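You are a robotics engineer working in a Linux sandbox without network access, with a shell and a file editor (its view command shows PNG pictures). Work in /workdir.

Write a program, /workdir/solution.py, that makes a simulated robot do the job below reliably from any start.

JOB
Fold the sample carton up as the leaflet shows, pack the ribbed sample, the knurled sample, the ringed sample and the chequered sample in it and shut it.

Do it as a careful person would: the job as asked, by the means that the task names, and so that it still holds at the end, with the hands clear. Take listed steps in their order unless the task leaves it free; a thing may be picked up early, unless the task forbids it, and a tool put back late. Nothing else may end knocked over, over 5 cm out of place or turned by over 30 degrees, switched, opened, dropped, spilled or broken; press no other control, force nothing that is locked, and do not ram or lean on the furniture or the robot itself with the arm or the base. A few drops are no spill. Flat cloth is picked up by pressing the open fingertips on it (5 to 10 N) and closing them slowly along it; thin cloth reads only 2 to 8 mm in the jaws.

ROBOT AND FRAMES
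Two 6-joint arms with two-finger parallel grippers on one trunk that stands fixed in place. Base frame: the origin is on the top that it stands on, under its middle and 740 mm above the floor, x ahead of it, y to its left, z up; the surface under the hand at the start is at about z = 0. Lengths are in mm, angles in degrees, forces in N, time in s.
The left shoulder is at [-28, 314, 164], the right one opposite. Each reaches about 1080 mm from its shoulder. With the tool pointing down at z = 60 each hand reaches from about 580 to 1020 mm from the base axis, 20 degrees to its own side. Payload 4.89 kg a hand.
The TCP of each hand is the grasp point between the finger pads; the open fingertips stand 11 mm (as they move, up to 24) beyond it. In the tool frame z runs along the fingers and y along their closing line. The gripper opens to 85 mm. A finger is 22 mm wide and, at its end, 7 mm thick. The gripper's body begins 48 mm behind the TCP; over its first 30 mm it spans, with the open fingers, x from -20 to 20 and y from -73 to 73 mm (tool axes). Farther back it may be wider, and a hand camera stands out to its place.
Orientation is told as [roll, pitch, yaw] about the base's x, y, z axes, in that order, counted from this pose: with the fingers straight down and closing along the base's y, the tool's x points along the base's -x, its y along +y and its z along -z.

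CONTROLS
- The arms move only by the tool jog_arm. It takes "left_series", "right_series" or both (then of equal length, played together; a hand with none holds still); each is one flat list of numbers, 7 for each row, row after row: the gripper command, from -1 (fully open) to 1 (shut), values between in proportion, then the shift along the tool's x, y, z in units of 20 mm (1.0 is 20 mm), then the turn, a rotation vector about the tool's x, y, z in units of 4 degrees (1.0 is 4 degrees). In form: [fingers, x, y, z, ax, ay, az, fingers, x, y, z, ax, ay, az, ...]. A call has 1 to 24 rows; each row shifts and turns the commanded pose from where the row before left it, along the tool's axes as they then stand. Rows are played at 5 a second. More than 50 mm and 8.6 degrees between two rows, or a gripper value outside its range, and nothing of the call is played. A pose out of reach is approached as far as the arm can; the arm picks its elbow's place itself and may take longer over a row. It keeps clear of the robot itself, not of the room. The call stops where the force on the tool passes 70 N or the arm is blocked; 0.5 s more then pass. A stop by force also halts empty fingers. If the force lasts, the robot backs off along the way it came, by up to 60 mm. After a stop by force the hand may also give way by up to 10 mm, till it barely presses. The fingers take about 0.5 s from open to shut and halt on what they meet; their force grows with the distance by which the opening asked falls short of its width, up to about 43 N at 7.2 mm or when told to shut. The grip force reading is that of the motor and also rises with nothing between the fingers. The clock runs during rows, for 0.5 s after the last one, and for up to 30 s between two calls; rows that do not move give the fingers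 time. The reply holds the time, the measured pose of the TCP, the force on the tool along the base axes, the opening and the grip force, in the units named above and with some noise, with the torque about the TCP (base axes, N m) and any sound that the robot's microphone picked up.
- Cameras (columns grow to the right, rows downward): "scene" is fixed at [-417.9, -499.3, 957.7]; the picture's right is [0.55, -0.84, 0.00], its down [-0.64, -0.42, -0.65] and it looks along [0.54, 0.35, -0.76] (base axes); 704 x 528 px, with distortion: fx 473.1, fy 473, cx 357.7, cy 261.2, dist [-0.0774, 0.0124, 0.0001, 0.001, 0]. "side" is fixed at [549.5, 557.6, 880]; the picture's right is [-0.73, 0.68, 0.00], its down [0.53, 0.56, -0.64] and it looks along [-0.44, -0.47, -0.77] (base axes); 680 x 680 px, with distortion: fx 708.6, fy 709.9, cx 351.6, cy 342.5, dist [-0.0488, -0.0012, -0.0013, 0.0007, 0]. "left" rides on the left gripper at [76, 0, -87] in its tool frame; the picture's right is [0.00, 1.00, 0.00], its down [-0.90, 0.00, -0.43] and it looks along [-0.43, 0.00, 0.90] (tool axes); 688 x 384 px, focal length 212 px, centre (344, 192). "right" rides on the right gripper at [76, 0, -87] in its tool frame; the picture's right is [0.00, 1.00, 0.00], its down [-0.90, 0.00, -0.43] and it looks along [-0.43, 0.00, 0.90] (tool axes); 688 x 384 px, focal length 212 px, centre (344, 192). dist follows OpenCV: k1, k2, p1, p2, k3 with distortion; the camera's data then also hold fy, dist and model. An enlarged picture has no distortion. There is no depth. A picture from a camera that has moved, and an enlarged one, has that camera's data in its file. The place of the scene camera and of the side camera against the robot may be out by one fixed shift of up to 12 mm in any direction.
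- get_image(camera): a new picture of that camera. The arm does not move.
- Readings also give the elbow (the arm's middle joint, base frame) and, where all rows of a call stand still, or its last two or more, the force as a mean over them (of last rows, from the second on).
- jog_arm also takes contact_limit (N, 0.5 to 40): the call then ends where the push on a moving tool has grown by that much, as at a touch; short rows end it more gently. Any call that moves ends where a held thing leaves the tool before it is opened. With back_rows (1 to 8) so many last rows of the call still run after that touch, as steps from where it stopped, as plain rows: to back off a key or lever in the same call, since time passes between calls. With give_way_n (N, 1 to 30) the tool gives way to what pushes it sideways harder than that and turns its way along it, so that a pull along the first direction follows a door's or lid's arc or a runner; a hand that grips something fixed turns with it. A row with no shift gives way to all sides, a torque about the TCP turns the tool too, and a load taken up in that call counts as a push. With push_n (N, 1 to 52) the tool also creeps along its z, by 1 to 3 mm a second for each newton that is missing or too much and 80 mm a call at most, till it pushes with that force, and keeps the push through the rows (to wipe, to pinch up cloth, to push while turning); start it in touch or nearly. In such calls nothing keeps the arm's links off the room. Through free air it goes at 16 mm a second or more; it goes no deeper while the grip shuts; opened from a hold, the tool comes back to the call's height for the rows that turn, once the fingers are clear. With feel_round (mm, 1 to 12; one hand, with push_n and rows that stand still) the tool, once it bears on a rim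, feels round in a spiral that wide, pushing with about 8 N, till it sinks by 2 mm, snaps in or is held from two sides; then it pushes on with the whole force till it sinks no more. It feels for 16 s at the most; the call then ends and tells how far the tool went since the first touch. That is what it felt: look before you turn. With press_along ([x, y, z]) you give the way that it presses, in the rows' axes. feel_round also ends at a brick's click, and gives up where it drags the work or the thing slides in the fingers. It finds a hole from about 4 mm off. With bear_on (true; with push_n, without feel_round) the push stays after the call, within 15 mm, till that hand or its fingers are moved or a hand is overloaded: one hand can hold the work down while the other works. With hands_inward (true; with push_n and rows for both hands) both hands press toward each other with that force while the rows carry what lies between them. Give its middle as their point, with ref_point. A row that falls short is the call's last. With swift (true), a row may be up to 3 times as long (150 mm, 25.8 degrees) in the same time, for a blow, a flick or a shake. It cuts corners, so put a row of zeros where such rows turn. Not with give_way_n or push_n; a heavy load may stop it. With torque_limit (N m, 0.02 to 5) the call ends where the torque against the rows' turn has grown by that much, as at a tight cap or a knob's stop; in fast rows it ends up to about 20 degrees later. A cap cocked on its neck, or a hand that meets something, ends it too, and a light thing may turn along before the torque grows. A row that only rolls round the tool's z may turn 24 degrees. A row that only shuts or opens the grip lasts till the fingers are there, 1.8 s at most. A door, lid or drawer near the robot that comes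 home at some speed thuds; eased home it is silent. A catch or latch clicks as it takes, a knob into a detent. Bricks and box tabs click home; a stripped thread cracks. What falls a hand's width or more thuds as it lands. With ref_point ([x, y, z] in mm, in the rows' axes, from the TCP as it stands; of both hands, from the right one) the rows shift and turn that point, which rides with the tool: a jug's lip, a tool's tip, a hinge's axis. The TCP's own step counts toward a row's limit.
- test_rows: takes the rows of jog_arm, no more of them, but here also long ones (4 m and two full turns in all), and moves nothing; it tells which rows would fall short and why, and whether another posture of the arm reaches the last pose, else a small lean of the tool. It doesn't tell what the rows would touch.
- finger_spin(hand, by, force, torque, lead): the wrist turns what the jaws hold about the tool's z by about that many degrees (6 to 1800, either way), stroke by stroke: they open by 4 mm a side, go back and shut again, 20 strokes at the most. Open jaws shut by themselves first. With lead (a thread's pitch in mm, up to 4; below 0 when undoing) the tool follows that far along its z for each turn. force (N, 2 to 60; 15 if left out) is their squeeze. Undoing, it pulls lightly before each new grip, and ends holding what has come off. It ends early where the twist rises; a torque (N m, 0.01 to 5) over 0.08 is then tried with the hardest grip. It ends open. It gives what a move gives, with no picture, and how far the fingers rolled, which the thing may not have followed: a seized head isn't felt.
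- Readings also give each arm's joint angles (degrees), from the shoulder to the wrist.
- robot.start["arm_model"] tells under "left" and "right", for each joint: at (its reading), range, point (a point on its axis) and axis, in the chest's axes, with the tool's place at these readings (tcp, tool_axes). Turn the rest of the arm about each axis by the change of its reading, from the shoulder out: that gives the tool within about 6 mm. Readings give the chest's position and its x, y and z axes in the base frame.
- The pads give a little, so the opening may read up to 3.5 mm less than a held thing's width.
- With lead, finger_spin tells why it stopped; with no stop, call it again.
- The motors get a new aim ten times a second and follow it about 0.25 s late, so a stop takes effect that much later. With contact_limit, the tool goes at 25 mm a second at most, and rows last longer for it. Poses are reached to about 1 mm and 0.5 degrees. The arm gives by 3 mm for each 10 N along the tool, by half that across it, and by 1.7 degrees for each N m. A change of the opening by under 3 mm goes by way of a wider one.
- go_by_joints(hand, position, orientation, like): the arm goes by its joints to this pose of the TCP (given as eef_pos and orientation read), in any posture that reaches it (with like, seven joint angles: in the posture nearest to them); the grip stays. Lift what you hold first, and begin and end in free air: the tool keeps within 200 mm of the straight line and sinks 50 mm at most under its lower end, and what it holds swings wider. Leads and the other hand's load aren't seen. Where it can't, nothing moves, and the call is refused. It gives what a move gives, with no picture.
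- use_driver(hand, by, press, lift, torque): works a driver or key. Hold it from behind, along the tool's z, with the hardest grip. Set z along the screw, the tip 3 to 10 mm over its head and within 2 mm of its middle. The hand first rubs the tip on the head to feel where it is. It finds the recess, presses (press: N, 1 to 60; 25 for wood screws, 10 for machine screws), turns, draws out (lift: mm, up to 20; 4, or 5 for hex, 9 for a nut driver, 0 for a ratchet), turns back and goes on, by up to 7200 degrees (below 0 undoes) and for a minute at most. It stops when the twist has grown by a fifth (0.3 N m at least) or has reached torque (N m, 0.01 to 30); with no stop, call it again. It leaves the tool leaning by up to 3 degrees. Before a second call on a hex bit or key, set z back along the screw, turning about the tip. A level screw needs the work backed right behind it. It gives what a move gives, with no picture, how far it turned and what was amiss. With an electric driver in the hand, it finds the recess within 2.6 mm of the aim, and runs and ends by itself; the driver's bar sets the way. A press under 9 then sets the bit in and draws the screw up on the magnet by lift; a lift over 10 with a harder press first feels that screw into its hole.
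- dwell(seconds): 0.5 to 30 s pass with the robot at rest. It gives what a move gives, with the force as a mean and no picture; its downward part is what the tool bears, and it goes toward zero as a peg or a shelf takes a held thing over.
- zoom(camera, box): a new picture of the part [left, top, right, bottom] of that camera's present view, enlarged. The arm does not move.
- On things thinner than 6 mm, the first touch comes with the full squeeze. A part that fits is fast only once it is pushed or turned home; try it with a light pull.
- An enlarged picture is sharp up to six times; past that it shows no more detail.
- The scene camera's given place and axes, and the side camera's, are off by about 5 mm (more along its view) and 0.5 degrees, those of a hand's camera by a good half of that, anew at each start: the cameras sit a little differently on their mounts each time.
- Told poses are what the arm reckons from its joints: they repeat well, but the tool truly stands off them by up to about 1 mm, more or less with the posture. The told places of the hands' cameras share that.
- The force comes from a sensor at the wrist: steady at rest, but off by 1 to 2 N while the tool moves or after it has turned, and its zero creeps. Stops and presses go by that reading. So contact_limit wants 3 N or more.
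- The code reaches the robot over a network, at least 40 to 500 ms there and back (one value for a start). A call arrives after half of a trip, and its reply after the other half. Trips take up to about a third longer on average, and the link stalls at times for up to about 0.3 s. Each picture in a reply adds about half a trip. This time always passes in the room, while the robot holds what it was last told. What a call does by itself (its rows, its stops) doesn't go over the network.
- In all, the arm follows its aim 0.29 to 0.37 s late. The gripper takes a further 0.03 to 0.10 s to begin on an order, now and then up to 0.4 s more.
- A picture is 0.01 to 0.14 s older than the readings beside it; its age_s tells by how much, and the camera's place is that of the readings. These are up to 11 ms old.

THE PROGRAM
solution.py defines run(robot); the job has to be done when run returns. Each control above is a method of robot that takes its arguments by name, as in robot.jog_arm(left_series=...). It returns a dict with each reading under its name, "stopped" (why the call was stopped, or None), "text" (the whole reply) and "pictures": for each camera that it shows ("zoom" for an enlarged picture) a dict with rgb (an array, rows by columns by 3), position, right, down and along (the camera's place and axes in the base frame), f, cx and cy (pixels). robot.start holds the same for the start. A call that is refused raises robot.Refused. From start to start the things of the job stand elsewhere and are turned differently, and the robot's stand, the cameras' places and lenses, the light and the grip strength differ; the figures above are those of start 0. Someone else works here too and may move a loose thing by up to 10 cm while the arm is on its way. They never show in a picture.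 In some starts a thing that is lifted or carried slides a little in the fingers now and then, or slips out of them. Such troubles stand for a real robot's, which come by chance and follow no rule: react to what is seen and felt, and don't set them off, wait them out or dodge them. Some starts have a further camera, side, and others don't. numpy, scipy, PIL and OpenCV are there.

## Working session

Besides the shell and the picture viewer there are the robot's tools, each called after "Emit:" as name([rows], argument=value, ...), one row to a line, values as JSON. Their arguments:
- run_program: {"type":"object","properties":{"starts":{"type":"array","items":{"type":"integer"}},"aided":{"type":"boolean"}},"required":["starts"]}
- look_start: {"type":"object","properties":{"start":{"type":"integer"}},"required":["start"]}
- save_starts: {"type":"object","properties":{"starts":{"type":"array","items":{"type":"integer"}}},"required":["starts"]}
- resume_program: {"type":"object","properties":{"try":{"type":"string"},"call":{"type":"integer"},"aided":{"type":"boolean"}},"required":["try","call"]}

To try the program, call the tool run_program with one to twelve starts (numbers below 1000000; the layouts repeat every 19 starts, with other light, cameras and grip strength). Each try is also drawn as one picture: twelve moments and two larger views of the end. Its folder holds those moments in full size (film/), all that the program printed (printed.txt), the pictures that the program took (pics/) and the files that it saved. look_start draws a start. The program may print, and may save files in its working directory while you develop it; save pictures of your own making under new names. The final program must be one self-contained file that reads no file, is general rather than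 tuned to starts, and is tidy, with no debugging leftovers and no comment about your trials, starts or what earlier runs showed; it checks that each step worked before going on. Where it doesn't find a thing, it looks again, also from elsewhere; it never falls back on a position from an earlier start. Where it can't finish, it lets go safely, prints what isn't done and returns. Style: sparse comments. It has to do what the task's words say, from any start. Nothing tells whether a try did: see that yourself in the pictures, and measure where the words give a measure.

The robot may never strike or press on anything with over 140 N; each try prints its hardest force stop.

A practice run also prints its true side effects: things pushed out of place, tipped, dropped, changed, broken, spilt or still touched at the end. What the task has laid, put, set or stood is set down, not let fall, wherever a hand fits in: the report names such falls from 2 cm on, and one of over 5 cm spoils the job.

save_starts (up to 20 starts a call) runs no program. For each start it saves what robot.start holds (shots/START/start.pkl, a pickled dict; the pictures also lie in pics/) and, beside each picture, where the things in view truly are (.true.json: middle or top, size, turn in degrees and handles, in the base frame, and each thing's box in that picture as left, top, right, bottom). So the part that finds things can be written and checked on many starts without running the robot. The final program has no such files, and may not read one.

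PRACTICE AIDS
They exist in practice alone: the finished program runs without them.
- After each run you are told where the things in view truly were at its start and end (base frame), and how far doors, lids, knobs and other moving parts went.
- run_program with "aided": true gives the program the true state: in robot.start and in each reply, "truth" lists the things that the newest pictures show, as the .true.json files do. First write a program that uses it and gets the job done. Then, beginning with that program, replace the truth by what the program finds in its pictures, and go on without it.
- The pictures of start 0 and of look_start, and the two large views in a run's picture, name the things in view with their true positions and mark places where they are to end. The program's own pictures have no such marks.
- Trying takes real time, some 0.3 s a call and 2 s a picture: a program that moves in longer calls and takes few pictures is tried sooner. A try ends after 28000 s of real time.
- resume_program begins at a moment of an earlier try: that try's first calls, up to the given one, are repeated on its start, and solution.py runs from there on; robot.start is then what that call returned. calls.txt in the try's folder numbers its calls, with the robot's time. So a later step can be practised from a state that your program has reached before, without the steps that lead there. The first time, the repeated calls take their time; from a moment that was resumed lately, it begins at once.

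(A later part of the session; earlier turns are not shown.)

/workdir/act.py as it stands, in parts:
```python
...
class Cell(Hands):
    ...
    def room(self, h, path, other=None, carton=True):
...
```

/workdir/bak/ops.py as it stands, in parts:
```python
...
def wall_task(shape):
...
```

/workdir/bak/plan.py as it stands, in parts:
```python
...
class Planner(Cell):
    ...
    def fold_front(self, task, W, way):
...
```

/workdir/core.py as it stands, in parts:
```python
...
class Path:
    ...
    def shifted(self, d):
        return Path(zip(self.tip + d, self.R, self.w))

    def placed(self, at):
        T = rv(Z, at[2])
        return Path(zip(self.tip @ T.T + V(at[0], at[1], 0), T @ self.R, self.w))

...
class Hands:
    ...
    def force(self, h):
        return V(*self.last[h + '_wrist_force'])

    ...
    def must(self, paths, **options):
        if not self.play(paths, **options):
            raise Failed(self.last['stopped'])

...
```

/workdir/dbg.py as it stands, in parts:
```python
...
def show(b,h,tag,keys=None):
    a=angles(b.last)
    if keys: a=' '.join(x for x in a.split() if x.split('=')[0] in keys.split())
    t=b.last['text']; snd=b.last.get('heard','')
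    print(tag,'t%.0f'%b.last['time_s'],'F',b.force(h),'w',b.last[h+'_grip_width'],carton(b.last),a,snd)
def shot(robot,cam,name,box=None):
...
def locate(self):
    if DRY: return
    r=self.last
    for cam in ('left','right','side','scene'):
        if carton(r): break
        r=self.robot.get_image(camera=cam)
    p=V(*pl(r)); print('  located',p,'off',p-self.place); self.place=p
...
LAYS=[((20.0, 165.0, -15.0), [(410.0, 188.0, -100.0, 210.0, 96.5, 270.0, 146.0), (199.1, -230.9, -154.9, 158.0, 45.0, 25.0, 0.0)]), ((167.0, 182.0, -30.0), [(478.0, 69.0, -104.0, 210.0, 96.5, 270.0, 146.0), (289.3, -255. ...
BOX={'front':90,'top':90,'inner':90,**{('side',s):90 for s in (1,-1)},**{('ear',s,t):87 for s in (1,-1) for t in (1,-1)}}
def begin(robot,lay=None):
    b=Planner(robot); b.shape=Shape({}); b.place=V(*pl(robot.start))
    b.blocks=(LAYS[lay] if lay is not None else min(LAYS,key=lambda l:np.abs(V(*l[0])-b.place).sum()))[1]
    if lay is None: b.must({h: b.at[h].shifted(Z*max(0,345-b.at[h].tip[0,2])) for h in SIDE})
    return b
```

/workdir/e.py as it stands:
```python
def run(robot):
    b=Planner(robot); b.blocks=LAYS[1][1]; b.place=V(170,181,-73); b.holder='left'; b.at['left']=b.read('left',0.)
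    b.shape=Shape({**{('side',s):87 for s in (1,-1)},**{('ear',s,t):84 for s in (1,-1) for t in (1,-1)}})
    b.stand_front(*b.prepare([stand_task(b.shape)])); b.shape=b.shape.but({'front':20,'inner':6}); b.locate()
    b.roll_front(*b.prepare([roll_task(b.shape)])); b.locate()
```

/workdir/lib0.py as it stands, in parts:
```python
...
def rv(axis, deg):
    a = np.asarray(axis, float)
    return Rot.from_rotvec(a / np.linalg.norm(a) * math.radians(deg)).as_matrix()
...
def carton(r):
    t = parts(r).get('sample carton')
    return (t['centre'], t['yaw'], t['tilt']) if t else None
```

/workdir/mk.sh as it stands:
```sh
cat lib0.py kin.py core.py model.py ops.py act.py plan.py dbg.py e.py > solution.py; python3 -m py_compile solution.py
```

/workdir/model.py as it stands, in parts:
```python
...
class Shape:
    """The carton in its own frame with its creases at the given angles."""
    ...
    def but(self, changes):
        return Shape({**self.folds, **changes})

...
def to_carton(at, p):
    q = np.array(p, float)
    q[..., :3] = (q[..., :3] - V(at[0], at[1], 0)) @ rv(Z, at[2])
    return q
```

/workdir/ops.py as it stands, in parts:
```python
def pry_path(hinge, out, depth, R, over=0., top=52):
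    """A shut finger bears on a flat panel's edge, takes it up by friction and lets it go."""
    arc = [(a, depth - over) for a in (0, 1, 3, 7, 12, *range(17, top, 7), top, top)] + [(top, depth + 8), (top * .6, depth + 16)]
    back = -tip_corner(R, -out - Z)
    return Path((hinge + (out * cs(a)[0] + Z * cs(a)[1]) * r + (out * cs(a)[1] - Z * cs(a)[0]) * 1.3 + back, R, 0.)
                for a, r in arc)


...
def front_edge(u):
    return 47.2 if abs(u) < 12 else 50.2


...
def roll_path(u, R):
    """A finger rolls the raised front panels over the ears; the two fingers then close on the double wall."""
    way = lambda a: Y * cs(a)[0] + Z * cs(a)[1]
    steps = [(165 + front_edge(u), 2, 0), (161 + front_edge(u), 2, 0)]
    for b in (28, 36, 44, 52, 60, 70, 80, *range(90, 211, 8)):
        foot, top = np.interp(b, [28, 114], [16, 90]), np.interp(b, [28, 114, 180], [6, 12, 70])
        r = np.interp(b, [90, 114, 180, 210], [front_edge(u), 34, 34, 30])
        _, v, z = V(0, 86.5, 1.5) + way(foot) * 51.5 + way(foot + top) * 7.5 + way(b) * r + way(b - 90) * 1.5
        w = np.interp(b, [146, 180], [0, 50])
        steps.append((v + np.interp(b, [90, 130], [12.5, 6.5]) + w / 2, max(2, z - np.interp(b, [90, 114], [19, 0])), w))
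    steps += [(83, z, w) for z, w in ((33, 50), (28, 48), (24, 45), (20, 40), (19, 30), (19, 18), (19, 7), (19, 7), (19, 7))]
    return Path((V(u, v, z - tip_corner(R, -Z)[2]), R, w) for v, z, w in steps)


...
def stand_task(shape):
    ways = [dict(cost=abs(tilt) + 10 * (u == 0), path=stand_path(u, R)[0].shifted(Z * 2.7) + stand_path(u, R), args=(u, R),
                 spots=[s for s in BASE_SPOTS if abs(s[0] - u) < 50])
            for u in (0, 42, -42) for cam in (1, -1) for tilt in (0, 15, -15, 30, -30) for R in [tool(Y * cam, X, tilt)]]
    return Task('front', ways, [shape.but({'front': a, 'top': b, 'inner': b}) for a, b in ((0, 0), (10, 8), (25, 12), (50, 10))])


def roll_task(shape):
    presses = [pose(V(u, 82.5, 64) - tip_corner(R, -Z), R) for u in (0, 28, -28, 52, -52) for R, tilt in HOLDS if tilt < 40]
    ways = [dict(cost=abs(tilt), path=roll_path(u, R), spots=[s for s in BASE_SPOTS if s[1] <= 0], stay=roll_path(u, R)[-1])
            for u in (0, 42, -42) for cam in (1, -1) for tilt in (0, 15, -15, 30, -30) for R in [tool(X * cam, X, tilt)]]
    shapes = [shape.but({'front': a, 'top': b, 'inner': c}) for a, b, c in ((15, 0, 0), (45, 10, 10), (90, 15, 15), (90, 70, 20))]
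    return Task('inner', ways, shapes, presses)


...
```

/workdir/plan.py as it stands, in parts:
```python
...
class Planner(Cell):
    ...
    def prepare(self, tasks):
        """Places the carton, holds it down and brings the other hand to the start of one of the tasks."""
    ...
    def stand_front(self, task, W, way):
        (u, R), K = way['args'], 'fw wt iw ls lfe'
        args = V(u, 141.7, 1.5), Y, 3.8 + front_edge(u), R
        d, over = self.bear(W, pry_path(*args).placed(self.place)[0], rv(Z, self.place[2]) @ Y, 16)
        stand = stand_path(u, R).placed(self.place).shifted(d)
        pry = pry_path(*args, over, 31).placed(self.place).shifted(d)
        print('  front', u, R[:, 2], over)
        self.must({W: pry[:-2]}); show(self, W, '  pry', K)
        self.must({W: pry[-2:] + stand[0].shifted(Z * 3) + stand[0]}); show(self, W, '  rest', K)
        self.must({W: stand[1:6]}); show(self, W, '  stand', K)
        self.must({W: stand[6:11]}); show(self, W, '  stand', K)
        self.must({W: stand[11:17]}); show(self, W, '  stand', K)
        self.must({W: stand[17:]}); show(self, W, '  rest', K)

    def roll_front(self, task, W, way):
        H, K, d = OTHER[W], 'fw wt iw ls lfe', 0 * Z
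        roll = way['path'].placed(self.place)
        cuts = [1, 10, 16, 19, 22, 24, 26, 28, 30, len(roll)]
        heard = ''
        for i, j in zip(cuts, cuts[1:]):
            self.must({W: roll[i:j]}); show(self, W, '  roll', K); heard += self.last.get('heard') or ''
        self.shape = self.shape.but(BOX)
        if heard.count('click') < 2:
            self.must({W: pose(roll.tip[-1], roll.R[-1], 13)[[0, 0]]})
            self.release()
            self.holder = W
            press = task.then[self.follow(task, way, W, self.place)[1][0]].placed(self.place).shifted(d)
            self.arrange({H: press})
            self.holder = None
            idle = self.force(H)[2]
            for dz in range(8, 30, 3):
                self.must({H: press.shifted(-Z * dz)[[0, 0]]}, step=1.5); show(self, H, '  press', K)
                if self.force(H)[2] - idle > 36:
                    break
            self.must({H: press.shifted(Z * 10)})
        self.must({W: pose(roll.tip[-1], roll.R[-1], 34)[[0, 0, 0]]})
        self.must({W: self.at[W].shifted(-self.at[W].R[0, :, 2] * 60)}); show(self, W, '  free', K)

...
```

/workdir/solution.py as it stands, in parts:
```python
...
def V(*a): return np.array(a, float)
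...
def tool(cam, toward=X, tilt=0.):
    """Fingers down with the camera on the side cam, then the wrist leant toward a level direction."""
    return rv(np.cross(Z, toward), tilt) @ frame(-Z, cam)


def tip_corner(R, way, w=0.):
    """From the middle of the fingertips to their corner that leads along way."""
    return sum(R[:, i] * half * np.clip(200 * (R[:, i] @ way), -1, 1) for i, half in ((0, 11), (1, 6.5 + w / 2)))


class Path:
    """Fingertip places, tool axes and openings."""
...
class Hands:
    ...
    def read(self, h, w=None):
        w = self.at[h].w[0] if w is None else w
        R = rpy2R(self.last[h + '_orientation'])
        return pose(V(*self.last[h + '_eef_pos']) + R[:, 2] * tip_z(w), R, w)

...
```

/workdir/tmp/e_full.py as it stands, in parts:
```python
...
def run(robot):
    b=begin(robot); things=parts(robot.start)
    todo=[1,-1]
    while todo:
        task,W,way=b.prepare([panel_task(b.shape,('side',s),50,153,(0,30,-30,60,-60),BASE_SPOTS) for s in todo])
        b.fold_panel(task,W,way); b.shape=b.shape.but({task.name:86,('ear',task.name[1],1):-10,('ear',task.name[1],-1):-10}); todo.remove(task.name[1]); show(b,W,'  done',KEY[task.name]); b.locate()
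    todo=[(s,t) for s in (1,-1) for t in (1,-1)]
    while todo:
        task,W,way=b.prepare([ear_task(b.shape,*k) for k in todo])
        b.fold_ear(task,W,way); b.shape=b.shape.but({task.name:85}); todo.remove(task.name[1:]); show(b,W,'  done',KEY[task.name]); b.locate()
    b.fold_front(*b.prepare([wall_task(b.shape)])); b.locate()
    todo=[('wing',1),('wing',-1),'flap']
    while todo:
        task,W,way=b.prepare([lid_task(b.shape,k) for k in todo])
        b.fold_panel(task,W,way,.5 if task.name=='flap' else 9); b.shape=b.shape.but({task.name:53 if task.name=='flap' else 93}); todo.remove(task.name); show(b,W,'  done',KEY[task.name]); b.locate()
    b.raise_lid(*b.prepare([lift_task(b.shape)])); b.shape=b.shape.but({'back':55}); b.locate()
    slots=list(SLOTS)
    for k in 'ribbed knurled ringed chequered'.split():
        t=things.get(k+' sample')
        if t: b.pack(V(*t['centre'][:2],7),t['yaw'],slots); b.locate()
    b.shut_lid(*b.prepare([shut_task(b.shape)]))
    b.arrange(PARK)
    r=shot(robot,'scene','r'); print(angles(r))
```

```bash
cd /workdir && head -8 runs/046_start1/printed.txt
```

```text
plan front left [170. 181. -73.] cost 0 room 30 1 t 192
  bear dz 0.2 True felt 17.3 is [0.  0.3 1.1]
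  front -42 [ 0.  0. -1.] 4.333670422949232
  pry t230 F [9.3 4.  2.6] w 0.0 ([168.0, 183.0, 1.0], 106.0, 0) fw=3 iw=13 lfe=83 ls=88 wt=14 
  rest t232 F [-0.1  0.5  0.1] w 0.0 ([168.0, 183.0, 1.0], 106.0, 0) fw=-0 iw=0 lfe=83 ls=88 wt=0 
  stand t233 F [7.  2.9 0.8] w 0.0 ([168.0, 183.0, 1.0], 106.0, 0) fw=3 iw=5 lfe=83 ls=88 wt=6 
  stand t235 F [-0.3  0.  -0.1] w 0.0 ([168.0, 183.0, 1.0], 106.0, 0) fw=1 iw=-1 lfe=83 ls=88 wt=-1 
  stand t237 F [-0.7 -0.4 -0.4] w 0.0 ([168.0, 183.0, 1.0], 106.0, 0) fw=1 iw=-1 lfe=83 ls=88 wt=-1 
```

```bash
cd /workdir && python - <<'E'
s=open('ops.py').read()
s=s.replace("""    for b in (28, 36, 44, 52, 60, 70, 80, *range(90, 211, 8)):
        foot, top = np.interp(b, [28, 114], [16, 90]), np.interp(b, [28, 114, 180], [6, 12, 70])
        r = np.interp(b, [90, 114, 180, 210], [front_edge(u), 34, 34, 30])
""","""    for b in (32, 39, 46, 53, 60, 70, 80, *range(90, 219, 8)):
        foot, top = np.interp(b, [32, 122], [16, 90]), np.interp(b, [32, 122, 194, 218], [4, 12, 80, 86])
        r = np.interp(b, [90, 114, 194, 218], [front_edge(u), 18, 18, 28])
""")
s=s.replace("w = np.interp(b, [146, 180], [0, 50])","w = np.interp(b, [146, 180], [0, 46])")
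s=s.replace("((33, 50), (28, 48), (24, 45), (20, 40),","((31, 46), (27, 46), (23, 44), (20, 40),")
open('ops.py','w').write(s)
s=open('plan.py').read()
s=s.replace("pry_path(*args, over, 31)","pry_path(*args, over, 45)")
s=s.replace("cuts = [1, 10, 16, 19, 22, 24, 26, 28, 30, len(roll)]","cuts = [1, 10, 14, 17, 20, 23, 26, 28, 30, 32, len(roll)]")
open('plan.py','w').write(s)
E
sh mk.sh; python -c "
from solution import *
p=roll_path(0,tool(X)); 
for i,(t,R,w) in enumerate(p): print(i,t[1:],round(w))"
```

```text
0 [212.2   2. ] 0
1 [208.2   2. ] 0
2 [196.4  23. ] 0
3 [191.2  33.5] 0
4 [184.9  43.3] 0
5 [177.5  52.3] 0
6 [169.2  60.4] 0
7 [155.9  70.3] 0
8 [141.2  77.9] 0
9 [125.5  83. ] 0
10 [112.7  82. ] 0
11 [102.5  79.9] 0
12 [94.7 77.2] 0
13 [84.4 76.4] 0
14 [80.1 74.8] 0
15 [77.2 72.8] 0
16 [74.7 70.5] 0
17 [77.9 67.8] 11
18 [81.4 64.8] 22
19 [85.5 61.7] 32
20 [89.9 58.3] 43
21 [90.8 54.9] 46
22 [90.8 51.4] 46
23 [88.2 47.4] 46
24 [86.4 42.7] 46
25 [85.5 37.5] 46
26 [83. 31.] 46
27 [83. 27.] 46
28 [83. 23.] 44
29 [83. 20.] 40
30 [83. 19.] 30
31 [83. 19.] 18
32 [83. 19.] 7
33 [83. 19.] 7
34 [83. 19.] 7
```

Emit:
resume_program(try="045_start1", call=52, aided=true)

```text
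start 1: the program ran to its end; ended at 303 s after 45 calls; force stops 0; side effects: parcel inner is still touched; picture: runs/047_start1/film.png
truly, at the start (base frame, mm): sample carton middle [167.0, 182.0, 2.0], turned 150.0 degrees; ribbed sample middle [179.0, -278.0, 16.0], turned -75.0 degrees; sample carton inside top [166.0, 180.0, 3.0], turned 150.0 degrees; knurled sample middle [254.0, -263.0, 16.0], turned -80.0 degrees; ringed sample middle [328.0, -247.0, 16.0], turned -76.0 degrees; chequered sample middle [402.0, -231.0, 16.0], turned -80.0 degrees; sample carton leaflet middle [478.0, 69.0, 133.0], turned -104.0 degrees; sample carton left front ear middle [316.0, 227.0, 2.0], turned to -0.0 degrees (shut 90.0, open 0.0); sample carton left side middle [260.0, 129.0, 2.0], turned to -0.0 degrees (shut 90.0, open 0.0)
truly, at the end (base frame, mm): sample carton middle [153.0, 177.0, 2.0], turned 108.0 degrees; sample carton inside top [151.0, 177.0, 3.0], turned 108.0 degrees; knurled sample middle [254.0, -263.0, 16.0], turned -80.0 degrees; ringed sample middle [328.0, -247.0, 16.0], turned -76.0 degrees; sample carton inner wall middle [237.0, 205.0, 70.0], turned to 9.5 degrees (shut 90.0, open 0.0); sample carton wall top middle [256.0, 211.0, 49.0], turned to 64.7 degrees (shut 90.0, open 0.0); sample carton left front ear middle [250.0, 153.0, 28.0], turned to 86.6 degrees (shut 90.0, open 0.0); sample carton right front ear middle [217.0, 255.0, 29.0], turned to 86.0 degrees (shut 90.0, open 0.0); sample carton front wall middle [247.0, 208.0, 24.0], turned to 61.3 degrees (shut 90.0, open 0.0); sample carton left side middle [178.0, 99.0, 27.0], turned to 87.4 degrees (shut 90.0, open 0.0); sample carton right side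 middle [127.0, 256.0, 27.0], turned to 86.5 degrees (shut 90.0, open 0.0); sample carton left back ear middle [86.0, 98.0, 28.0], turned to 79.7 degrees (shut 90.0, open 0.0); sample carton right back ear middle [54.0, 202.0, 29.0], turned to 84.1 degrees (shut 90.0, open 0.0); sample carton leaflet middle [478.0, 69.0, 133.0], turned -104.0 degrees; sample carton back wall middle [46.0, 142.0, 2.0], turned to 0.0 degrees (shut 90.0, open 0.0); backdrop cloth middle [324.0, 508.0, 20.0], its own corners [[223.0, 583.0, 5.0], [269.0, 487.0, 1.0], [374.0, 417.0, 1.0], [364.0, 628.0, 1.0]], 28% lying open
truly, parts that move: sample carton left front ear turns from 90 (shut) to 0 (open) degrees: -0 at the start, -0 to 95 on the way, 86.6 at the end; sample carton left side turns from 90 (shut) to 0 (open) degrees: -0 at the start, -0 to 89.9 on the way, 87.4 at the end; sample carton lid turns from 90 (shut) to 0 (open) degrees: 1.1 at the start, -0.5 to 1.1 on the way, -0.2 at the end; sample carton right lid wing turns from 90 (shut) to 0 (open) degrees: 0.6 at the start, 0.6 to 0.6 on the way, 0.6 at the end; sample carton right front ear turns from 90 (shut) to 0 (open) degrees: 84.6 at the start, 84.5 to 96.4 on the way, 86 at the end; sample carton front wall turns from 90 (shut) to 0 (open) degrees: 0.9 at the start, -0 to 90.9 on the way, 61.3 at the end; sample carton wall top turns from 90 (shut) to 0 (open) degrees: 0 at the start, 0 to 96.8 on the way, 64.7 at the end; sample carton back wall turns from 90 (shut) to 0 (open) degrees: -1.4 at the start, -1.6 to 0.4 on the way, 0 at the end
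iw=6 lfe=83 ls=88 wt=6 
  stand t233 F [ 2.2 -0.3 -0.4] w 0.0 ([168.0, 183.0, 1.0], 106.0, 0) fw=5 iw=9 lfe=83 ls=88 wt=10 
  stand t235 F [ 2.4  0.5 -1.2] w 0.0 ([168.0, 183.0, 1.0], 106.0, 0) fw=18 iw=15 lfe=83 ls=88 wt=17 
  stand t237 F [ 1.5  1.  -0.2] w 0.0 ([168.0, 183.0, 1.0], 106.0, 0) fw=39 iw=17 lfe=83 ls=87 wt=19 
  rest t238 F [ 0.5  0.1 -0.3] w 0.0 ([168.0, 183.0, 1.0], 106.0, 0) fw=16 iw=7 lfe=83 ls=87 wt=8 
  located [168. 183. -74.] off [-2.  2. -1.]
plan inner left [168. 183. -74.] cost 0 room 9 1 t 238
  roll t250 F [ 4.   2.9 -0.3] w 0.0 ([169.0, 183.0, 1.0], 106.0, 0) fw=61 iw=15 lfe=85 ls=85 wt=17 
  roll t252 F [ 5.8  3.  -0.8] w 0.0 ([169.0, 184.0, 1.0], 106.0, 0) fw=90 iw=12 lfe=91 ls=85 wt=16 
  roll t253 F [5.8 6.1 1.6] w 0.0 ([169.0, 184.0, 1.0], 106.0, 0) fw=91 iw=19 lfe=95 ls=85 wt=26 
  roll t254 F [2.1 4.6 6.4] w 33.2 ([169.0, 184.0, 1.0], 106.0, 0) fw=91 iw=18 lfe=93 ls=84 wt=40 
  roll t256 F [1.2 3.4 6.6] w 48.0 ([169.0, 184.0, 1.0], 106.0, 0) fw=88 iw=17 lfe=91 ls=84 wt=55 
  roll t257 F [2.5 3.3 3.8] w 49.1 ([169.0, 184.0, 1.0], 106.0, 0) fw=80 iw=15 lfe=88 ls=85 wt=71 
  roll t258 F [0.5 3.6 5.4] w 50.4 ([169.0, 184.0, 1.0], 106.0, 0) fw=79 iw=18 lfe=88 ls=85 wt=76 
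  roll t260 F [ 2.5  5.5 12.7] w 43.5 ([169.0, 184.0, 1.0], 106.0, 0) fw=79 iw=23 lfe=89 ls=88 wt=81 
  roll t270 F [4.7 4.8 4.3] w 35.1 ([169.0, 184.0, 1.0], 106.0, 0) fw=86 iw=16 lfe=89 ls=89 wt=89 
  roll t276 F [5.  4.6 1.9] w 35.1 ([169.0, 185.0, 1.0], 106.0, 0) fw=86 iw=16 lfe=89 ls=89 wt=89 
  press t289 F [ 1.3 -0.4  1.5] w 0.0 ([168.0, 184.0, 2.0], 106.0, 0) fw=86 iw=16 lfe=89 ls=89 wt=89 
  press t290 F [0.9 0.5 3.8] w 0.0 ([168.0, 184.0, 2.0], 106.0, 0) fw=86 iw=16 lfe=89 ls=89 wt=89 
  press t292 F [ 0.4 -0.4  8.6] w 0.0 ([168.0, 184.0, 2.0], 106.0, 0) fw=86 iw=16 lfe=89 ls=89 wt=89 
  press t293 F [-1.  -1.7 15.2] w 0.0 ([168.0, 184.0, 2.0], 107.0, 0) fw=86 iw=14 lfe=89 ls=89 wt=91 
  press t294 F [-1.7 -2.  20.7] w 0.0 ([167.0, 183.0, 2.0], 107.0, 1) fw=86 iw=12 lfe=89 ls=90 wt=94 
  press t296 F [-0.5 -5.8 27.8] w 0.0 ([167.0, 183.0, 3.0], 107.0, 1) fw=87 iw=11 lfe=89 ls=90 wt=95 
  press t297 F [-0.7 -6.6 34.6] w 0.0 ([167.0, 183.0, 3.0], 107.0, 1) fw=87 iw=11 lfe=90 ls=90 wt=96 
  press t298 F [-1.7 -7.4 41.8] w 0.0 ([167.0, 183.0, 4.0], 107.0, 2) fw=87 iw=11 lfe=90 ls=90 wt=97 
  slip-stop 3
  free t302 F [ 2.5  3.4 -0.7] w 34.0 ([155.0, 178.0, 2.0], 108.0, 0) fw=61 iw=10 lfe=86 ls=88 wt=65 
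  located [155. 178. -72.] off [-13.  -5.   2.]
```

```bash
cd /workdir && head -6 runs/047_start1/printed.txt; ls runs/047_start1/film runs/047_start1/pics | head -60; cat runs/047_start1/calls.txt | tail -32
```

```text
plan front left [170. 181. -73.] cost 0 room 30 1 t 192
  bear dz 0.2 True felt 18.2 is [-0.2  0.5  1.1]
  front -42 [ 0.  0. -1.] 4.537570218333105
  pry t230 F [8.1 4.2 3.8] w 0.0 ([168.0, 183.0, 1.0], 106.0, 0) fw=-0 iw=22 lfe=83 ls=88 wt=23 
  rest t232 F [ 0.2  0.3 -0.3] w 0.0 ([168.0, 183.0, 1.0], 106.0, 0) fw=0 iw=6 lfe=83 ls=88 wt=6 
  stand t233 F [ 2.2 -0.3 -0.4] w 0.0 ([168.0, 183.0, 1.0], 106.0, 0) fw=5 iw=9 lfe=83 ls=88 wt=10 
runs/047_start1/film:
00_187s.png
01_200s.png
02_215s.png
03_215s.png
04_227s.png
05_240s.png
06_254s.png
07_270s.png
08_287s.png
09_287s.png
10_302s.png
11_303s.png
66 233.4 s jog_arm
67 235.1 s jog_arm
68 237.0 s jog_arm
69 238.3 s jog_arm
70 240.3 s jog_arm
71 245.2 s jog_arm
72 247.5 s jog_arm
73 250.0 s jog_arm
74 251.5 s jog_arm
75 252.8 s jog_arm
76 254.2 s jog_arm
77 255.5 s jog_arm
78 257.4 s jog_arm
79 258.5 s jog_arm
80 259.6 s jog_arm
81 270.3 s jog_arm
82 276.4 s jog_arm
83 282.7 s jog_arm
84 284.0 s jog_arm
85 287.1 s jog_arm
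86 289.1 s jog_arm
87 290.4 s jog_arm
88 291.7 s jog_arm
89 293.0 s jog_arm
90 294.2 s jog_arm
91 295.6 s jog_arm
92 296.8 s jog_arm
93 298.1 s jog_arm
94 299.0 s jog_arm
95 300.4 s jog_arm
96 301.3 s jog_arm
97 302.5 s jog_armls: cannot access 'runs/047_start1/pics': No such file or directory
```

View /workdir/runs/047_start1/film.png

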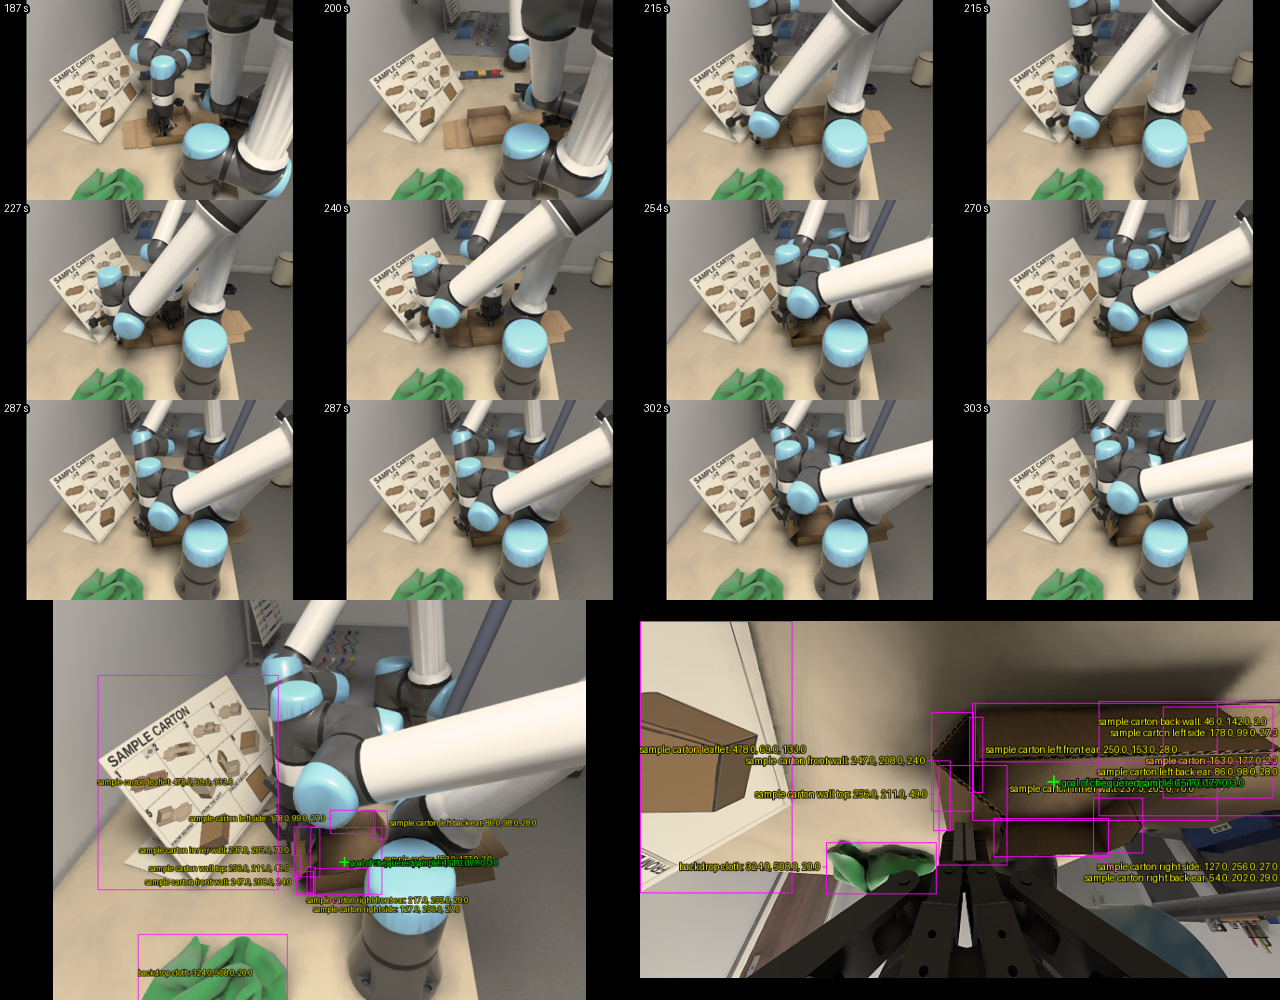

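```bash
cd /workdir && python - <<'E'
s=open('dbg.py').read()
s=s.replace("print(tag,'t%.0f'%b.last['time_s'],'F',b.force(h),'w',b.last[h+'_grip_width'],carton(b.last),a,snd)",
"T=rv(Z,-b.place[2]); c=carton(b.last)\n    print(tag,'t%.0f'%b.last['time_s'],'F',T@b.force(h),'e',T@(b.read(h).tip[0]-b.at[h].tip[0]),'w',b.last[h+'_grip_width'],c and '%d,%d,%d'%(c[0][0],c[0][1],c[1]%360-180),a,snd,*[l for l in t.split('\\n') if not l.startswith(('left','right','chest','time','heard'))])")
open('dbg.py','w').write(s)
s=open('plan.py').read()
s=s.replace("        roll = way['path'].placed(self.place)\n","        roll = way['path'].placed(self.place)\n        print('  way', way['path'].tip[0], way['path'].R[0, :, 0], 'hold', to_carton(self.place, self.at[H].tip[0]), rv(Z, -self.place[2]) @ self.at[H].R[0, :, 2], self.room(W, roll, self.at[H], False))\n")
open('plan.py','w').write(s)
E
sh mk.sh
```

```text
(no output)
```

Emit:
resume_program(try="045_start1", call=52, aided=true)

```text
start 1: the program ran to its end; ended at 303 s after 45 calls; force stops 0; side effects: parcel inner is still touched; picture: runs/048_start1/film.png
truly, at the start (base frame, mm): sample carton middle [167.0, 182.0, 2.0], turned 150.0 degrees; ribbed sample middle [179.0, -278.0, 16.0], turned -75.0 degrees; sample carton inside top [166.0, 180.0, 3.0], turned 150.0 degrees; knurled sample middle [254.0, -263.0, 16.0], turned -80.0 degrees; ringed sample middle [328.0, -247.0, 16.0], turned -76.0 degrees; chequered sample middle [402.0, -231.0, 16.0], turned -80.0 degrees; sample carton leaflet middle [478.0, 69.0, 133.0], turned -104.0 degrees; sample carton left front ear middle [316.0, 227.0, 2.0], turned to -0.0 degrees (shut 90.0, open 0.0); sample carton left side middle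 [260.0, 129.0, 2.0], turned to -0.0 degrees (shut 90.0, open 0.0)
truly, at the end (base frame, mm): sample carton middle [157.0, 180.0, 2.0], turned 107.0 degrees; sample carton inside top [155.0, 179.0, 3.0], turned 107.0 degrees; knurled sample middle [254.0, -263.0, 16.0], turned -80.0 degrees; ringed sample middle [328.0, -247.0, 16.0], turned -76.0 degrees; sample carton inner wall middle [242.0, 206.0, 69.0], turned to 10.9 degrees (shut 90.0, open 0.0); sample carton wall top middle [261.0, 212.0, 49.0], turned to 63.5 degrees (shut 90.0, open 0.0); sample carton left front ear middle [254.0, 154.0, 28.0], turned to 86.6 degrees (shut 90.0, open 0.0); sample carton right front ear middle [223.0, 256.0, 29.0], turned to 86.1 degrees (shut 90.0, open 0.0); sample carton front wall middle [251.0, 209.0, 24.0], turned to 61.5 degrees (shut 90.0, open 0.0); sample carton left side middle [181.0, 101.0, 27.0], turned to 87.5 degrees (shut 90.0, open 0.0); sample carton right side middle [133.0, 259.0, 27.0], turned to 86.5 degrees (shut 90.0, open 0.0); sample carton left back ear middle [89.0, 102.0, 28.0], turned to 79.8 degrees (shut 90.0, open 0.0); sample carton right back ear middle [59.0, 207.0, 29.0], turned to 84.1 degrees (shut 90.0, open 0.0); sample carton leaflet middle [478.0, 69.0, 133.0], turned -104.0 degrees; sample carton back wall middle [50.0, 147.0, 2.0], turned to 0.0 degrees (shut 90.0, open 0.0); backdrop cloth middle [324.0, 508.0, 20.0], its own corners [[223.0, 583.0, 5.0], [269.0, 487.0, 1.0], [374.0, 417.0, 1.0], [364.0, 628.0, 1.0]], 28% lying open
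truly, parts that move: sample carton left front ear turns from 90 (shut) to 0 (open) degrees: -0 at the start, -0 to 95.9 on the way, 86.6 at the end; sample carton left side turns from 90 (shut) to 0 (open) degrees: -0 at the start, -0 to 89.8 on the way, 87.5 at the end; sample carton lid turns from 90 (shut) to 0 (open) degrees: 1.1 at the start, -0.5 to 1.1 on the way, -0.5 at the end; sample carton right lid wing turns from 90 (shut) to 0 (open) degrees: 0.6 at the start, 0.6 to 0.6 on the way, 0.6 at the end; sample carton right front ear turns from 90 (shut) to 0 (open) degrees: 84.6 at the start, 84.5 to 96.8 on the way, 86.1 at the end; sample carton front wall turns from 90 (shut) to 0 (open) degrees: 0.9 at the start, -0 to 90.9 on the way, 61.5 at the end; sample carton wall top turns from 90 (shut) to 0 (open) degrees: 0 at the start, 0 to 94.6 on the way, 63.5 at the end; sample carton back wall turns from 90 (shut) to 0 (open) degrees: -1.4 at the start, -1.5 to 0.4 on the way, 0 at the end
d t236 F [-0.4  1.6 -0.3] e [0.3 0.1 0.2] w 0.0 168,183,-74 fw=39 iw=18 lfe=83 ls=87 wt=19 
  rest t238 F [0.1 0.1 0. ] e [ 0.3 -0.4  0.5] w 0.0 168,183,-74 fw=16 iw=7 lfe=83 ls=87 wt=7 
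  located [168. 183. -74.] off [-2.  2. -1.]
plan inner left [168. 183. -74.] cost 0 room 9 1 t 238
  way [-42.  215.2   2. ] [-1.  0.  0.] hold [ 44.3 -30.2   2.2] [ 0.  0. -1.] [45.6 45.9 47.1 47.7 48.4 49.3 50.3 52.2 54.5 57.4 60.1 58.8 54.3 46.  42.2 39.3 36.6 37.7 39.1 40.5 39.6 36.9 34.2 30.2 25.9 21.6 15.9 13.  10.4  8.7  8.6  9.2  9.4  9.4  9.4]
  roll t250 F [-2.8  4.5  0.3] e [-0.3  0.6 -0.1] w 0.0 168,183,-74 fw=60 iw=16 lfe=85 ls=85 wt=17 
  roll t251 F [-1.6  6.  -0.5] e [-0.5  0.6  0.2] w 0.0 168,184,-74 fw=90 iw=12 lfe=91 ls=85 wt=14 
  roll t252 F [-4.5  7.4  1.7] e [-0.3  1.7  1.6] w 0.0 168,184,-74 fw=91 iw=19 lfe=96 ls=85 wt=25 
  roll t254 F [-2.7  3.3  6.3] e [0.2 0.  3.2] w 32.8 168,184,-74 fw=91 iw=19 lfe=94 ls=84 wt=38 
  roll t255 F [-3.3  2.2  6.6] e [0.2 0.  2.5] w 48.0 169,184,-74 fw=88 iw=18 lfe=91 ls=84 wt=54 
  roll t257 F [-3.   2.9  5. ] e [ 0.  -0.7  1.8] w 49.1 169,184,-74 fw=80 iw=17 lfe=88 ls=84 wt=68 
  roll t258 F [-3.4 -0.5  7.4] e [-0.2 -0.8  2.1] w 50.8 169,184,-74 fw=79 iw=21 lfe=88 ls=85 wt=73 
  slip-stop 2
  roll t261 F [-4.   1.   6.8] e [ 0.1 -0.4  0.7] w 45.6 169,184,-74 fw=80 iw=23 lfe=89 ls=89 wt=84 
  roll t272 F [-3.5  4.   2.7] e [-0.   0.2 -0.1] w 35.1 169,184,-74 fw=86 iw=18 lfe=89 ls=89 wt=90 
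  roll t278 F [-4.   4.4  3. ] e [-0.1  0.3 -0.4] w 35.1 169,185,-74 fw=86 iw=18 lfe=89 ls=89 wt=90 
  press t290 F [0.2 1.3 1.6] e [ 0.2 -0.1 -0.3] w 0.0 169,185,-74 fw=86 iw=18 lfe=89 ls=89 wt=90 
  press t292 F [0.3 1.1 4.2] e [ 0.1 -0.   0.5] w 0.0 169,185,-74 fw=86 iw=18 lfe=89 ls=89 wt=90 
  press t293 F [ 0.7 -0.  10.8] e [0.1 0.  3.2] w 0.0 169,185,-74 fw=86 iw=18 lfe=89 ls=89 wt=90 
  press t294 F [ 1.5 -1.4 16.3] e [0.4 0.1 5.8] w 0.0 169,184,-74 fw=86 iw=16 lfe=89 ls=89 wt=92 
  press t296 F [ 1.9 -2.3 23.3] e [0.4 0.4 8.5] w 0.0 169,184,-74 fw=87 iw=15 lfe=89 ls=90 wt=94 
  press t297 F [ 2.3 -1.2 27.9] e [ 0.4  0.4 11.4] w 0.0 169,184,-74 fw=87 iw=15 lfe=89 ls=90 wt=94 
  press t298 F [ 2.9 -2.2 35. ] e [ 0.5  0.5 14.4] w 0.0 169,184,-73 fw=86 iw=15 lfe=89 ls=90 wt=94 
  press t300 F [ 3.7 -2.6 41.9] e [ 0.2  0.8 17.4] w 0.0 169,184,-73 fw=86 iw=14 lfe=89 ls=90 wt=95 
  free t303 F [-2.9  3.1  0.3] e [-0.2 -0.9 -1.4] w 35.1 157,180,-73 fw=62 iw=11 lfe=87 ls=88 wt=63 
  located [157. 180. -73.] off [-11.  -3.   1.]
```

```bash
cd /workdir && python - <<'E'
s=open('ops.py').read()
a=s.index("    for b in (32, 39, 46, 53"); b=s.index("    return Path((V(u, v, z - tip_corner(R, -Z)[2])")
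s=s[:a]+'''    for b in (32, 39, 46, 53, 60, 70, 80, *range(90, 163, 8), 163, 164, 165, 166, 167, 168, *range(176, 217, 8)):
        foot, top = np.interp(b, [32, 122], [16, 90]), np.interp(b, [32, 122, 162, 192], [4, 12, 52, 80])
        r = np.interp(b, [90, 114, 162, 164, 168, 216], [front_edge(u), 18, 18, 37, 32, 30])
        _, v, z = V(0, 86.5, 1.5) + way(foot) * 51.5 + way(foot + top) * 7.5 + way(b) * r + way(b - 90) * 1.5
        w = np.interp(b, [164, 168], [0, 50])
        steps.append((v + np.interp(b, [90, 130], [12.5, 6.5]) + w / 2, max(2, z - np.interp(b, [90, 114], [19, 0])), w))
    steps += [(83, z, w) for z, w in ((31, 48), (27, 46), (23, 44), (20, 40), (19, 30), (19, 18), (19, 7), (19, 7), (19, 7))]
'''+s[b:]
open('ops.py','w').write(s)
s=open('plan.py').read()
s=s.replace("cuts = [1, 10, 14, 17, 20, 23, 26, 28, 30, 32, len(roll)]","cuts = [1, 14, 19, 21, 25, 28, 31, 33, 35, 37, len(roll)]")
s=s.replace(", self.room(W, roll, self.at[H], False))",")")
open('plan.py','w').write(s)
E
sh mk.sh; python -c "
from solution import *
p=roll_path(0,tool(X)); 
for i,(t,R,w) in enumerate(p): print(i,t[1:],round(w),end='; ')"
```

```text
0 [212.2   2. ] 0; 1 [208.2   2. ] 0; 2 [196.4  23. ] 0; 3 [191.2  33.5] 0; 4 [184.9  43.3] 0; 5 [177.5  52.3] 0; 6 [169.2  60.4] 0; 7 [155.9  70.3] 0; 8 [141.2  77.9] 0; 9 [125.5  83. ] 0; 10 [112.7  82. ] 0; 11 [102.5  79.9] 0; 12 [94.7 77.2] 0; 13 [84.4 76.4] 0; 14 [80.  74.8] 0; 15 [77.1 72.8] 0; 16 [74.5 70.4] 0; 17 [72.3 67.6] 0; 18 [70.4 64.6] 0; 19 [61.2 67. ] 0; 20 [51.8 69.1] 0; 21 [59. 68.] 12; 22 [66.2 67. ] 25; 23 [73.4 66.1] 38; 24 [80.7 65.1] 50; 25 [79.7 59.9] 50; 26 [79.5 54.6] 50; 27 [80.  49.3] 50; 28 [81.3 45.2] 50; 29 [83.1 41.4] 50; 30 [85.5 37.9] 50; 31 [83. 31.] 48; 32 [83. 27.] 46; 33 [83. 23.] 44; 34 [83.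 20.] 40; 35 [83. 19.] 30; 36 [83. 19.] 18; 37 [83. 19.] 7; 38 [83. 19.] 7; 39 [83. 19.] 7; 
```

Emit:
resume_program(try="045_start1", call=52, aided=true)

```text
start 1: the program ran to its end; ended at 285 s after 44 calls; force stops 0; side effects: none; picture: runs/049_start1/film.png
truly, at the start (base frame, mm): sample carton middle [167.0, 182.0, 2.0], turned 150.0 degrees; ribbed sample middle [179.0, -278.0, 16.0], turned -75.0 degrees; sample carton inside top [166.0, 180.0, 3.0], turned 150.0 degrees; knurled sample middle [254.0, -263.0, 16.0], turned -80.0 degrees; ringed sample middle [328.0, -247.0, 16.0], turned -76.0 degrees; chequered sample middle [402.0, -231.0, 16.0], turned -80.0 degrees; sample carton leaflet middle [478.0, 69.0, 133.0], turned -104.0 degrees; sample carton left front ear middle [316.0, 227.0, 2.0], turned to -0.0 degrees (shut 90.0, open 0.0); sample carton left side middle [260.0, 129.0, 2.0], turned to -0.0 degrees (shut 90.0, open 0.0)
truly, at the end (base frame, mm): sample carton middle [169.0, 184.0, 2.0], turned 106.0 degrees; sample carton inside top [167.0, 184.0, 3.0], turned 106.0 degrees; knurled sample middle [254.0, -263.0, 16.0], turned -80.0 degrees; ringed sample middle [328.0, -247.0, 16.0], turned -76.0 degrees; sample carton wall top middle [249.0, 208.0, 52.0], turned to 91.4 degrees (shut 90.0, open 0.0); sample carton left front ear middle [264.0, 157.0, 27.0], turned to 89.6 degrees (shut 90.0, open 0.0); sample carton right front ear middle [234.0, 258.0, 27.0], turned to 89.6 degrees (shut 90.0, open 0.0); sample carton inner wall middle [245.0, 207.0, 27.0], turned to 87.8 degrees (shut 90.0, open 0.0); sample carton front wall middle [252.0, 209.0, 27.0], turned to 89.4 degrees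 (shut 90.0, open 0.0); sample carton left side middle [192.0, 106.0, 27.0], turned to 89.3 degrees (shut 90.0, open 0.0); sample carton right side middle [146.0, 263.0, 27.0], turned to 89.3 degrees (shut 90.0, open 0.0); sample carton right back ear middle [71.0, 211.0, 27.0], turned to 84.2 degrees (shut 90.0, open 0.0); sample carton left back ear middle [99.0, 108.0, 27.0], turned to 79.9 degrees (shut 90.0, open 0.0); sample carton back wall middle [61.0, 153.0, 2.0], turned to 0.0 degrees (shut 90.0, open 0.0); sample carton leaflet middle [478.0, 69.0, 133.0], turned -104.0 degrees; backdrop cloth middle [324.0, 508.0, 20.0], its own corners [[223.0, 583.0, 5.0], [269.0, 487.0, 1.0], [374.0, 417.0, 1.0], [364.0, 628.0, 1.0]], 28% lying open
truly, parts that move: sample carton left front ear turns from 90 (shut) to 0 (open) degrees: -0 at the start, -0 to 96.2 on the way, 89.6 at the end; sample carton left side turns from 90 (shut) to 0 (open) degrees: -0 at the start, -0 to 89.5 on the way, 89.3 at the end; sample carton lid turns from 90 (shut) to 0 (open) degrees: 1.1 at the start, -0.5 to 1.1 on the way, -0.3 at the end; sample carton right lid wing turns from 90 (shut) to 0 (open) degrees: 0.6 at the start, 0.6 to 0.6 on the way, 0.6 at the end; sample carton right front ear turns from 90 (shut) to 0 (open) degrees: 84.6 at the start, 84.5 to 97.3 on the way, 89.6 at the end; sample carton front wall turns from 90 (shut) to 0 (open) degrees: 0.9 at the start, -0 to 90.9 on the way, 89.4 at the end; sample carton wall top turns from 90 (shut) to 0 (open) degrees: 0 at the start, 0 to 92.8 on the way, 91.4 at the end; sample carton back wall turns from 90 (shut) to 0 (open) degrees: -1.4 at the start, -1.6 to 0.5 on the way, 0 at the end
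] e [-0.1  0.1 -0.6] w 0.0 168,183,-74 fw=5 iw=10 lfe=83 ls=88 wt=10 
  stand t235 F [-0.6  1.9 -0.8] e [ 0.4  0.4 -0.9] w 0.0 168,183,-74 fw=19 iw=15 lfe=83 ls=88 wt=16 
  stand t237 F [ 0.   1.8 -1.1] e [-0.1  0.3 -0.6] w 0.0 168,183,-74 fw=39 iw=18 lfe=83 ls=87 wt=19 
  rest t238 F [ 0.5 -0.3 -0.6] e [ 0.2  0.3 -0.7] w 0.0 168,183,-74 fw=16 iw=8 lfe=83 ls=87 wt=7 
  located [168. 183. -74.] off [-2.  2. -1.]
plan inner left [168. 183. -74.] cost 0 room 9 1 t 238
  way [-42.  215.2   2. ] [-1.  0.  0.] hold [ 44.4 -29.9   2.3] [ 0.  0. -1.]
  roll t250 F [-1.7  6.2 -1.5] e [-0.8  0.4  0.2] w 0.0 168,184,-74 fw=90 iw=12 lfe=91 ls=85 wt=14 
  roll t252 F [-5.5  4.3  5.8] e [-0.5  0.7  2.4] w 0.0 168,184,-74 fw=91 iw=20 lfe=95 ls=85 wt=40 
  roll t253 F [-3.3  4.9  1.6] e [-0.5  0.6  1.2] w 0.0 168,184,-74 fw=91 iw=18 lfe=96 ls=84 wt=50 
  roll t255 F [-2.7  1.8  3. ] e [-0.7 -0.3  1.5] w 50.0 168,184,-74 fw=86 iw=19 lfe=89 ls=85 wt=60 
  roll t256 F [-3.2  2.5  3.6] e [-0.6 -0.3  1.8] w 50.0 168,184,-74 fw=84 iw=22 lfe=89 ls=88 wt=82 
  roll t257 F [-1.8 -2.   3. ] e [-0.1 -1.7  1.5] w 50.8 169,184,-74 fw=86 iw=47 lfe=89 ls=88 wt=78 
  roll t259 F [-3.   2.1  3.1] e [ 0.  -0.6  1.4] w 46.1 169,184,-74 fw=88 iw=53 lfe=89 ls=89 wt=87 
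  roll t261 F [-1.7  1.   1.7] e [-0.5 -0.3  1.2] w 40.7 169,185,-74 fw=88 iw=57 lfe=90 ls=89 wt=93 
  roll t262 F [-4.2 -4.8 -0.6] e [-0.6 -2.2 -0.2] w 20.4 170,185,-74 fw=89 iw=72 lfe=90 ls=90 wt=91 
  roll t264 F [-5.7  7.9  0.8] e [-1.   2.2  1.7] w 9.7 169,185,-74 fw=90 iw=108 lfe=90 ls=89 wt=72 
  press t273 F [0.6 0.7 1.7] e [0.4 0.3 0.9] w 0.0 169,184,-74 fw=90 iw=105 lfe=90 ls=89 wt=74 
  press t274 F [0.5 0.9 4.3] e [0.2 0.3 1.9] w 0.0 169,184,-74 fw=90 iw=101 lfe=90 ls=89 wt=78 
  press t275 F [ 1.3 -0.8 10.5] e [0.4 0.7 4.3] w 0.0 169,184,-74 fw=90 iw=98 lfe=90 ls=89 wt=81 click, click
  press t276 F [ 1.6 -1.1 15.7] e [0.4 0.9 7.2] w 0.0 169,184,-74 fw=90 iw=98 lfe=90 ls=89 wt=81 
  press t278 F [ 5.3 -0.9 22. ] e [0.3 1.1 9.8] w 0.0 169,185,-74 fw=90 iw=98 lfe=90 ls=89 wt=82 
  press t279 F [ 6.1 -2.2 29.4] e [ 0.1  0.9 12.3] w 0.0 169,185,-74 fw=90 iw=93 lfe=90 ls=89 wt=86 
  press t280 F [ 4.2 -2.8 34.4] e [-0.   1.1 15. ] w 0.0 169,185,-74 fw=90 iw=90 lfe=90 ls=89 wt=89 
  press t282 F [ 4.4 -3.5 41.6] e [-0.   1.3 17.8] w 0.0 169,185,-74 fw=90 iw=88 lfe=90 ls=89 wt=91 
  free t285 F [-2.2  2.3 -0.7] e [-0.2  0.3  0.1] w 33.6 169,184,-74 fw=89 iw=88 lfe=90 ls=89 wt=91 
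  located [169. 184. -74.] off [1. 1. 0.]
```

```bash
cd /workdir && python - <<'E'
s=open('plan.py').read()
s=s.replace("cuts = [1, 14, 19, 21, 25, 28, 31, 33, 35, 37, len(roll)]","cuts = [1, 25, len(roll)]")
s=s.replace("""        self.shape = self.shape.but(BOX)
""","""        self.shape = self.shape.but(BOX)
        for dz in (2, 4, 6, 8, 10, 12):
            self.must({W: roll[[-1, -1]].shifted(-Z * dz)}, step=1.2); show(self, W, '  pull', K); heard += self.last.get('heard') or ''
""")
open('plan.py','w').write(s)
e=open('tmp/e_full.py').read()
e=e.replace("    b.fold_front(*b.prepare([wall_task(b.shape)])); b.locate()\n","""    b.stand_front(*b.prepare([stand_task(b.shape)])); b.shape=b.shape.but({'front':17,'top':7,'inner':7}); b.locate()
    b.roll_front(*b.prepare([roll_task(b.shape)])); b.locate()
""")
open('tmp/e_full.py','w').write(e)
a=e.index("    b=begin(robot)"); b=e.index("    b.stand_front")
e=e[:a]+"""    b=Planner(robot); b.blocks=LAYS[1][1]; b.place=V(170,181,-73); b.holder='left'; b.at['left']=b.read('left',0.)
    b.shape=Shape({**{('side',s):87 for s in (1,-1)},**{('ear',s,t):84 for s in (1,-1) for t in (1,-1)}})
    things={k+' sample':dict(centre=c,yaw=y) for k,c,y in (('ribbed',(179,-278),-75),('knurled',(254,-263),-80),('ringed',(328,-247),-76),('chequered',(402,-231),-80))}
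"""+e[b:]
open('e.py','w').write(e)
E
sh mk.sh
```

```text
(no output)
```

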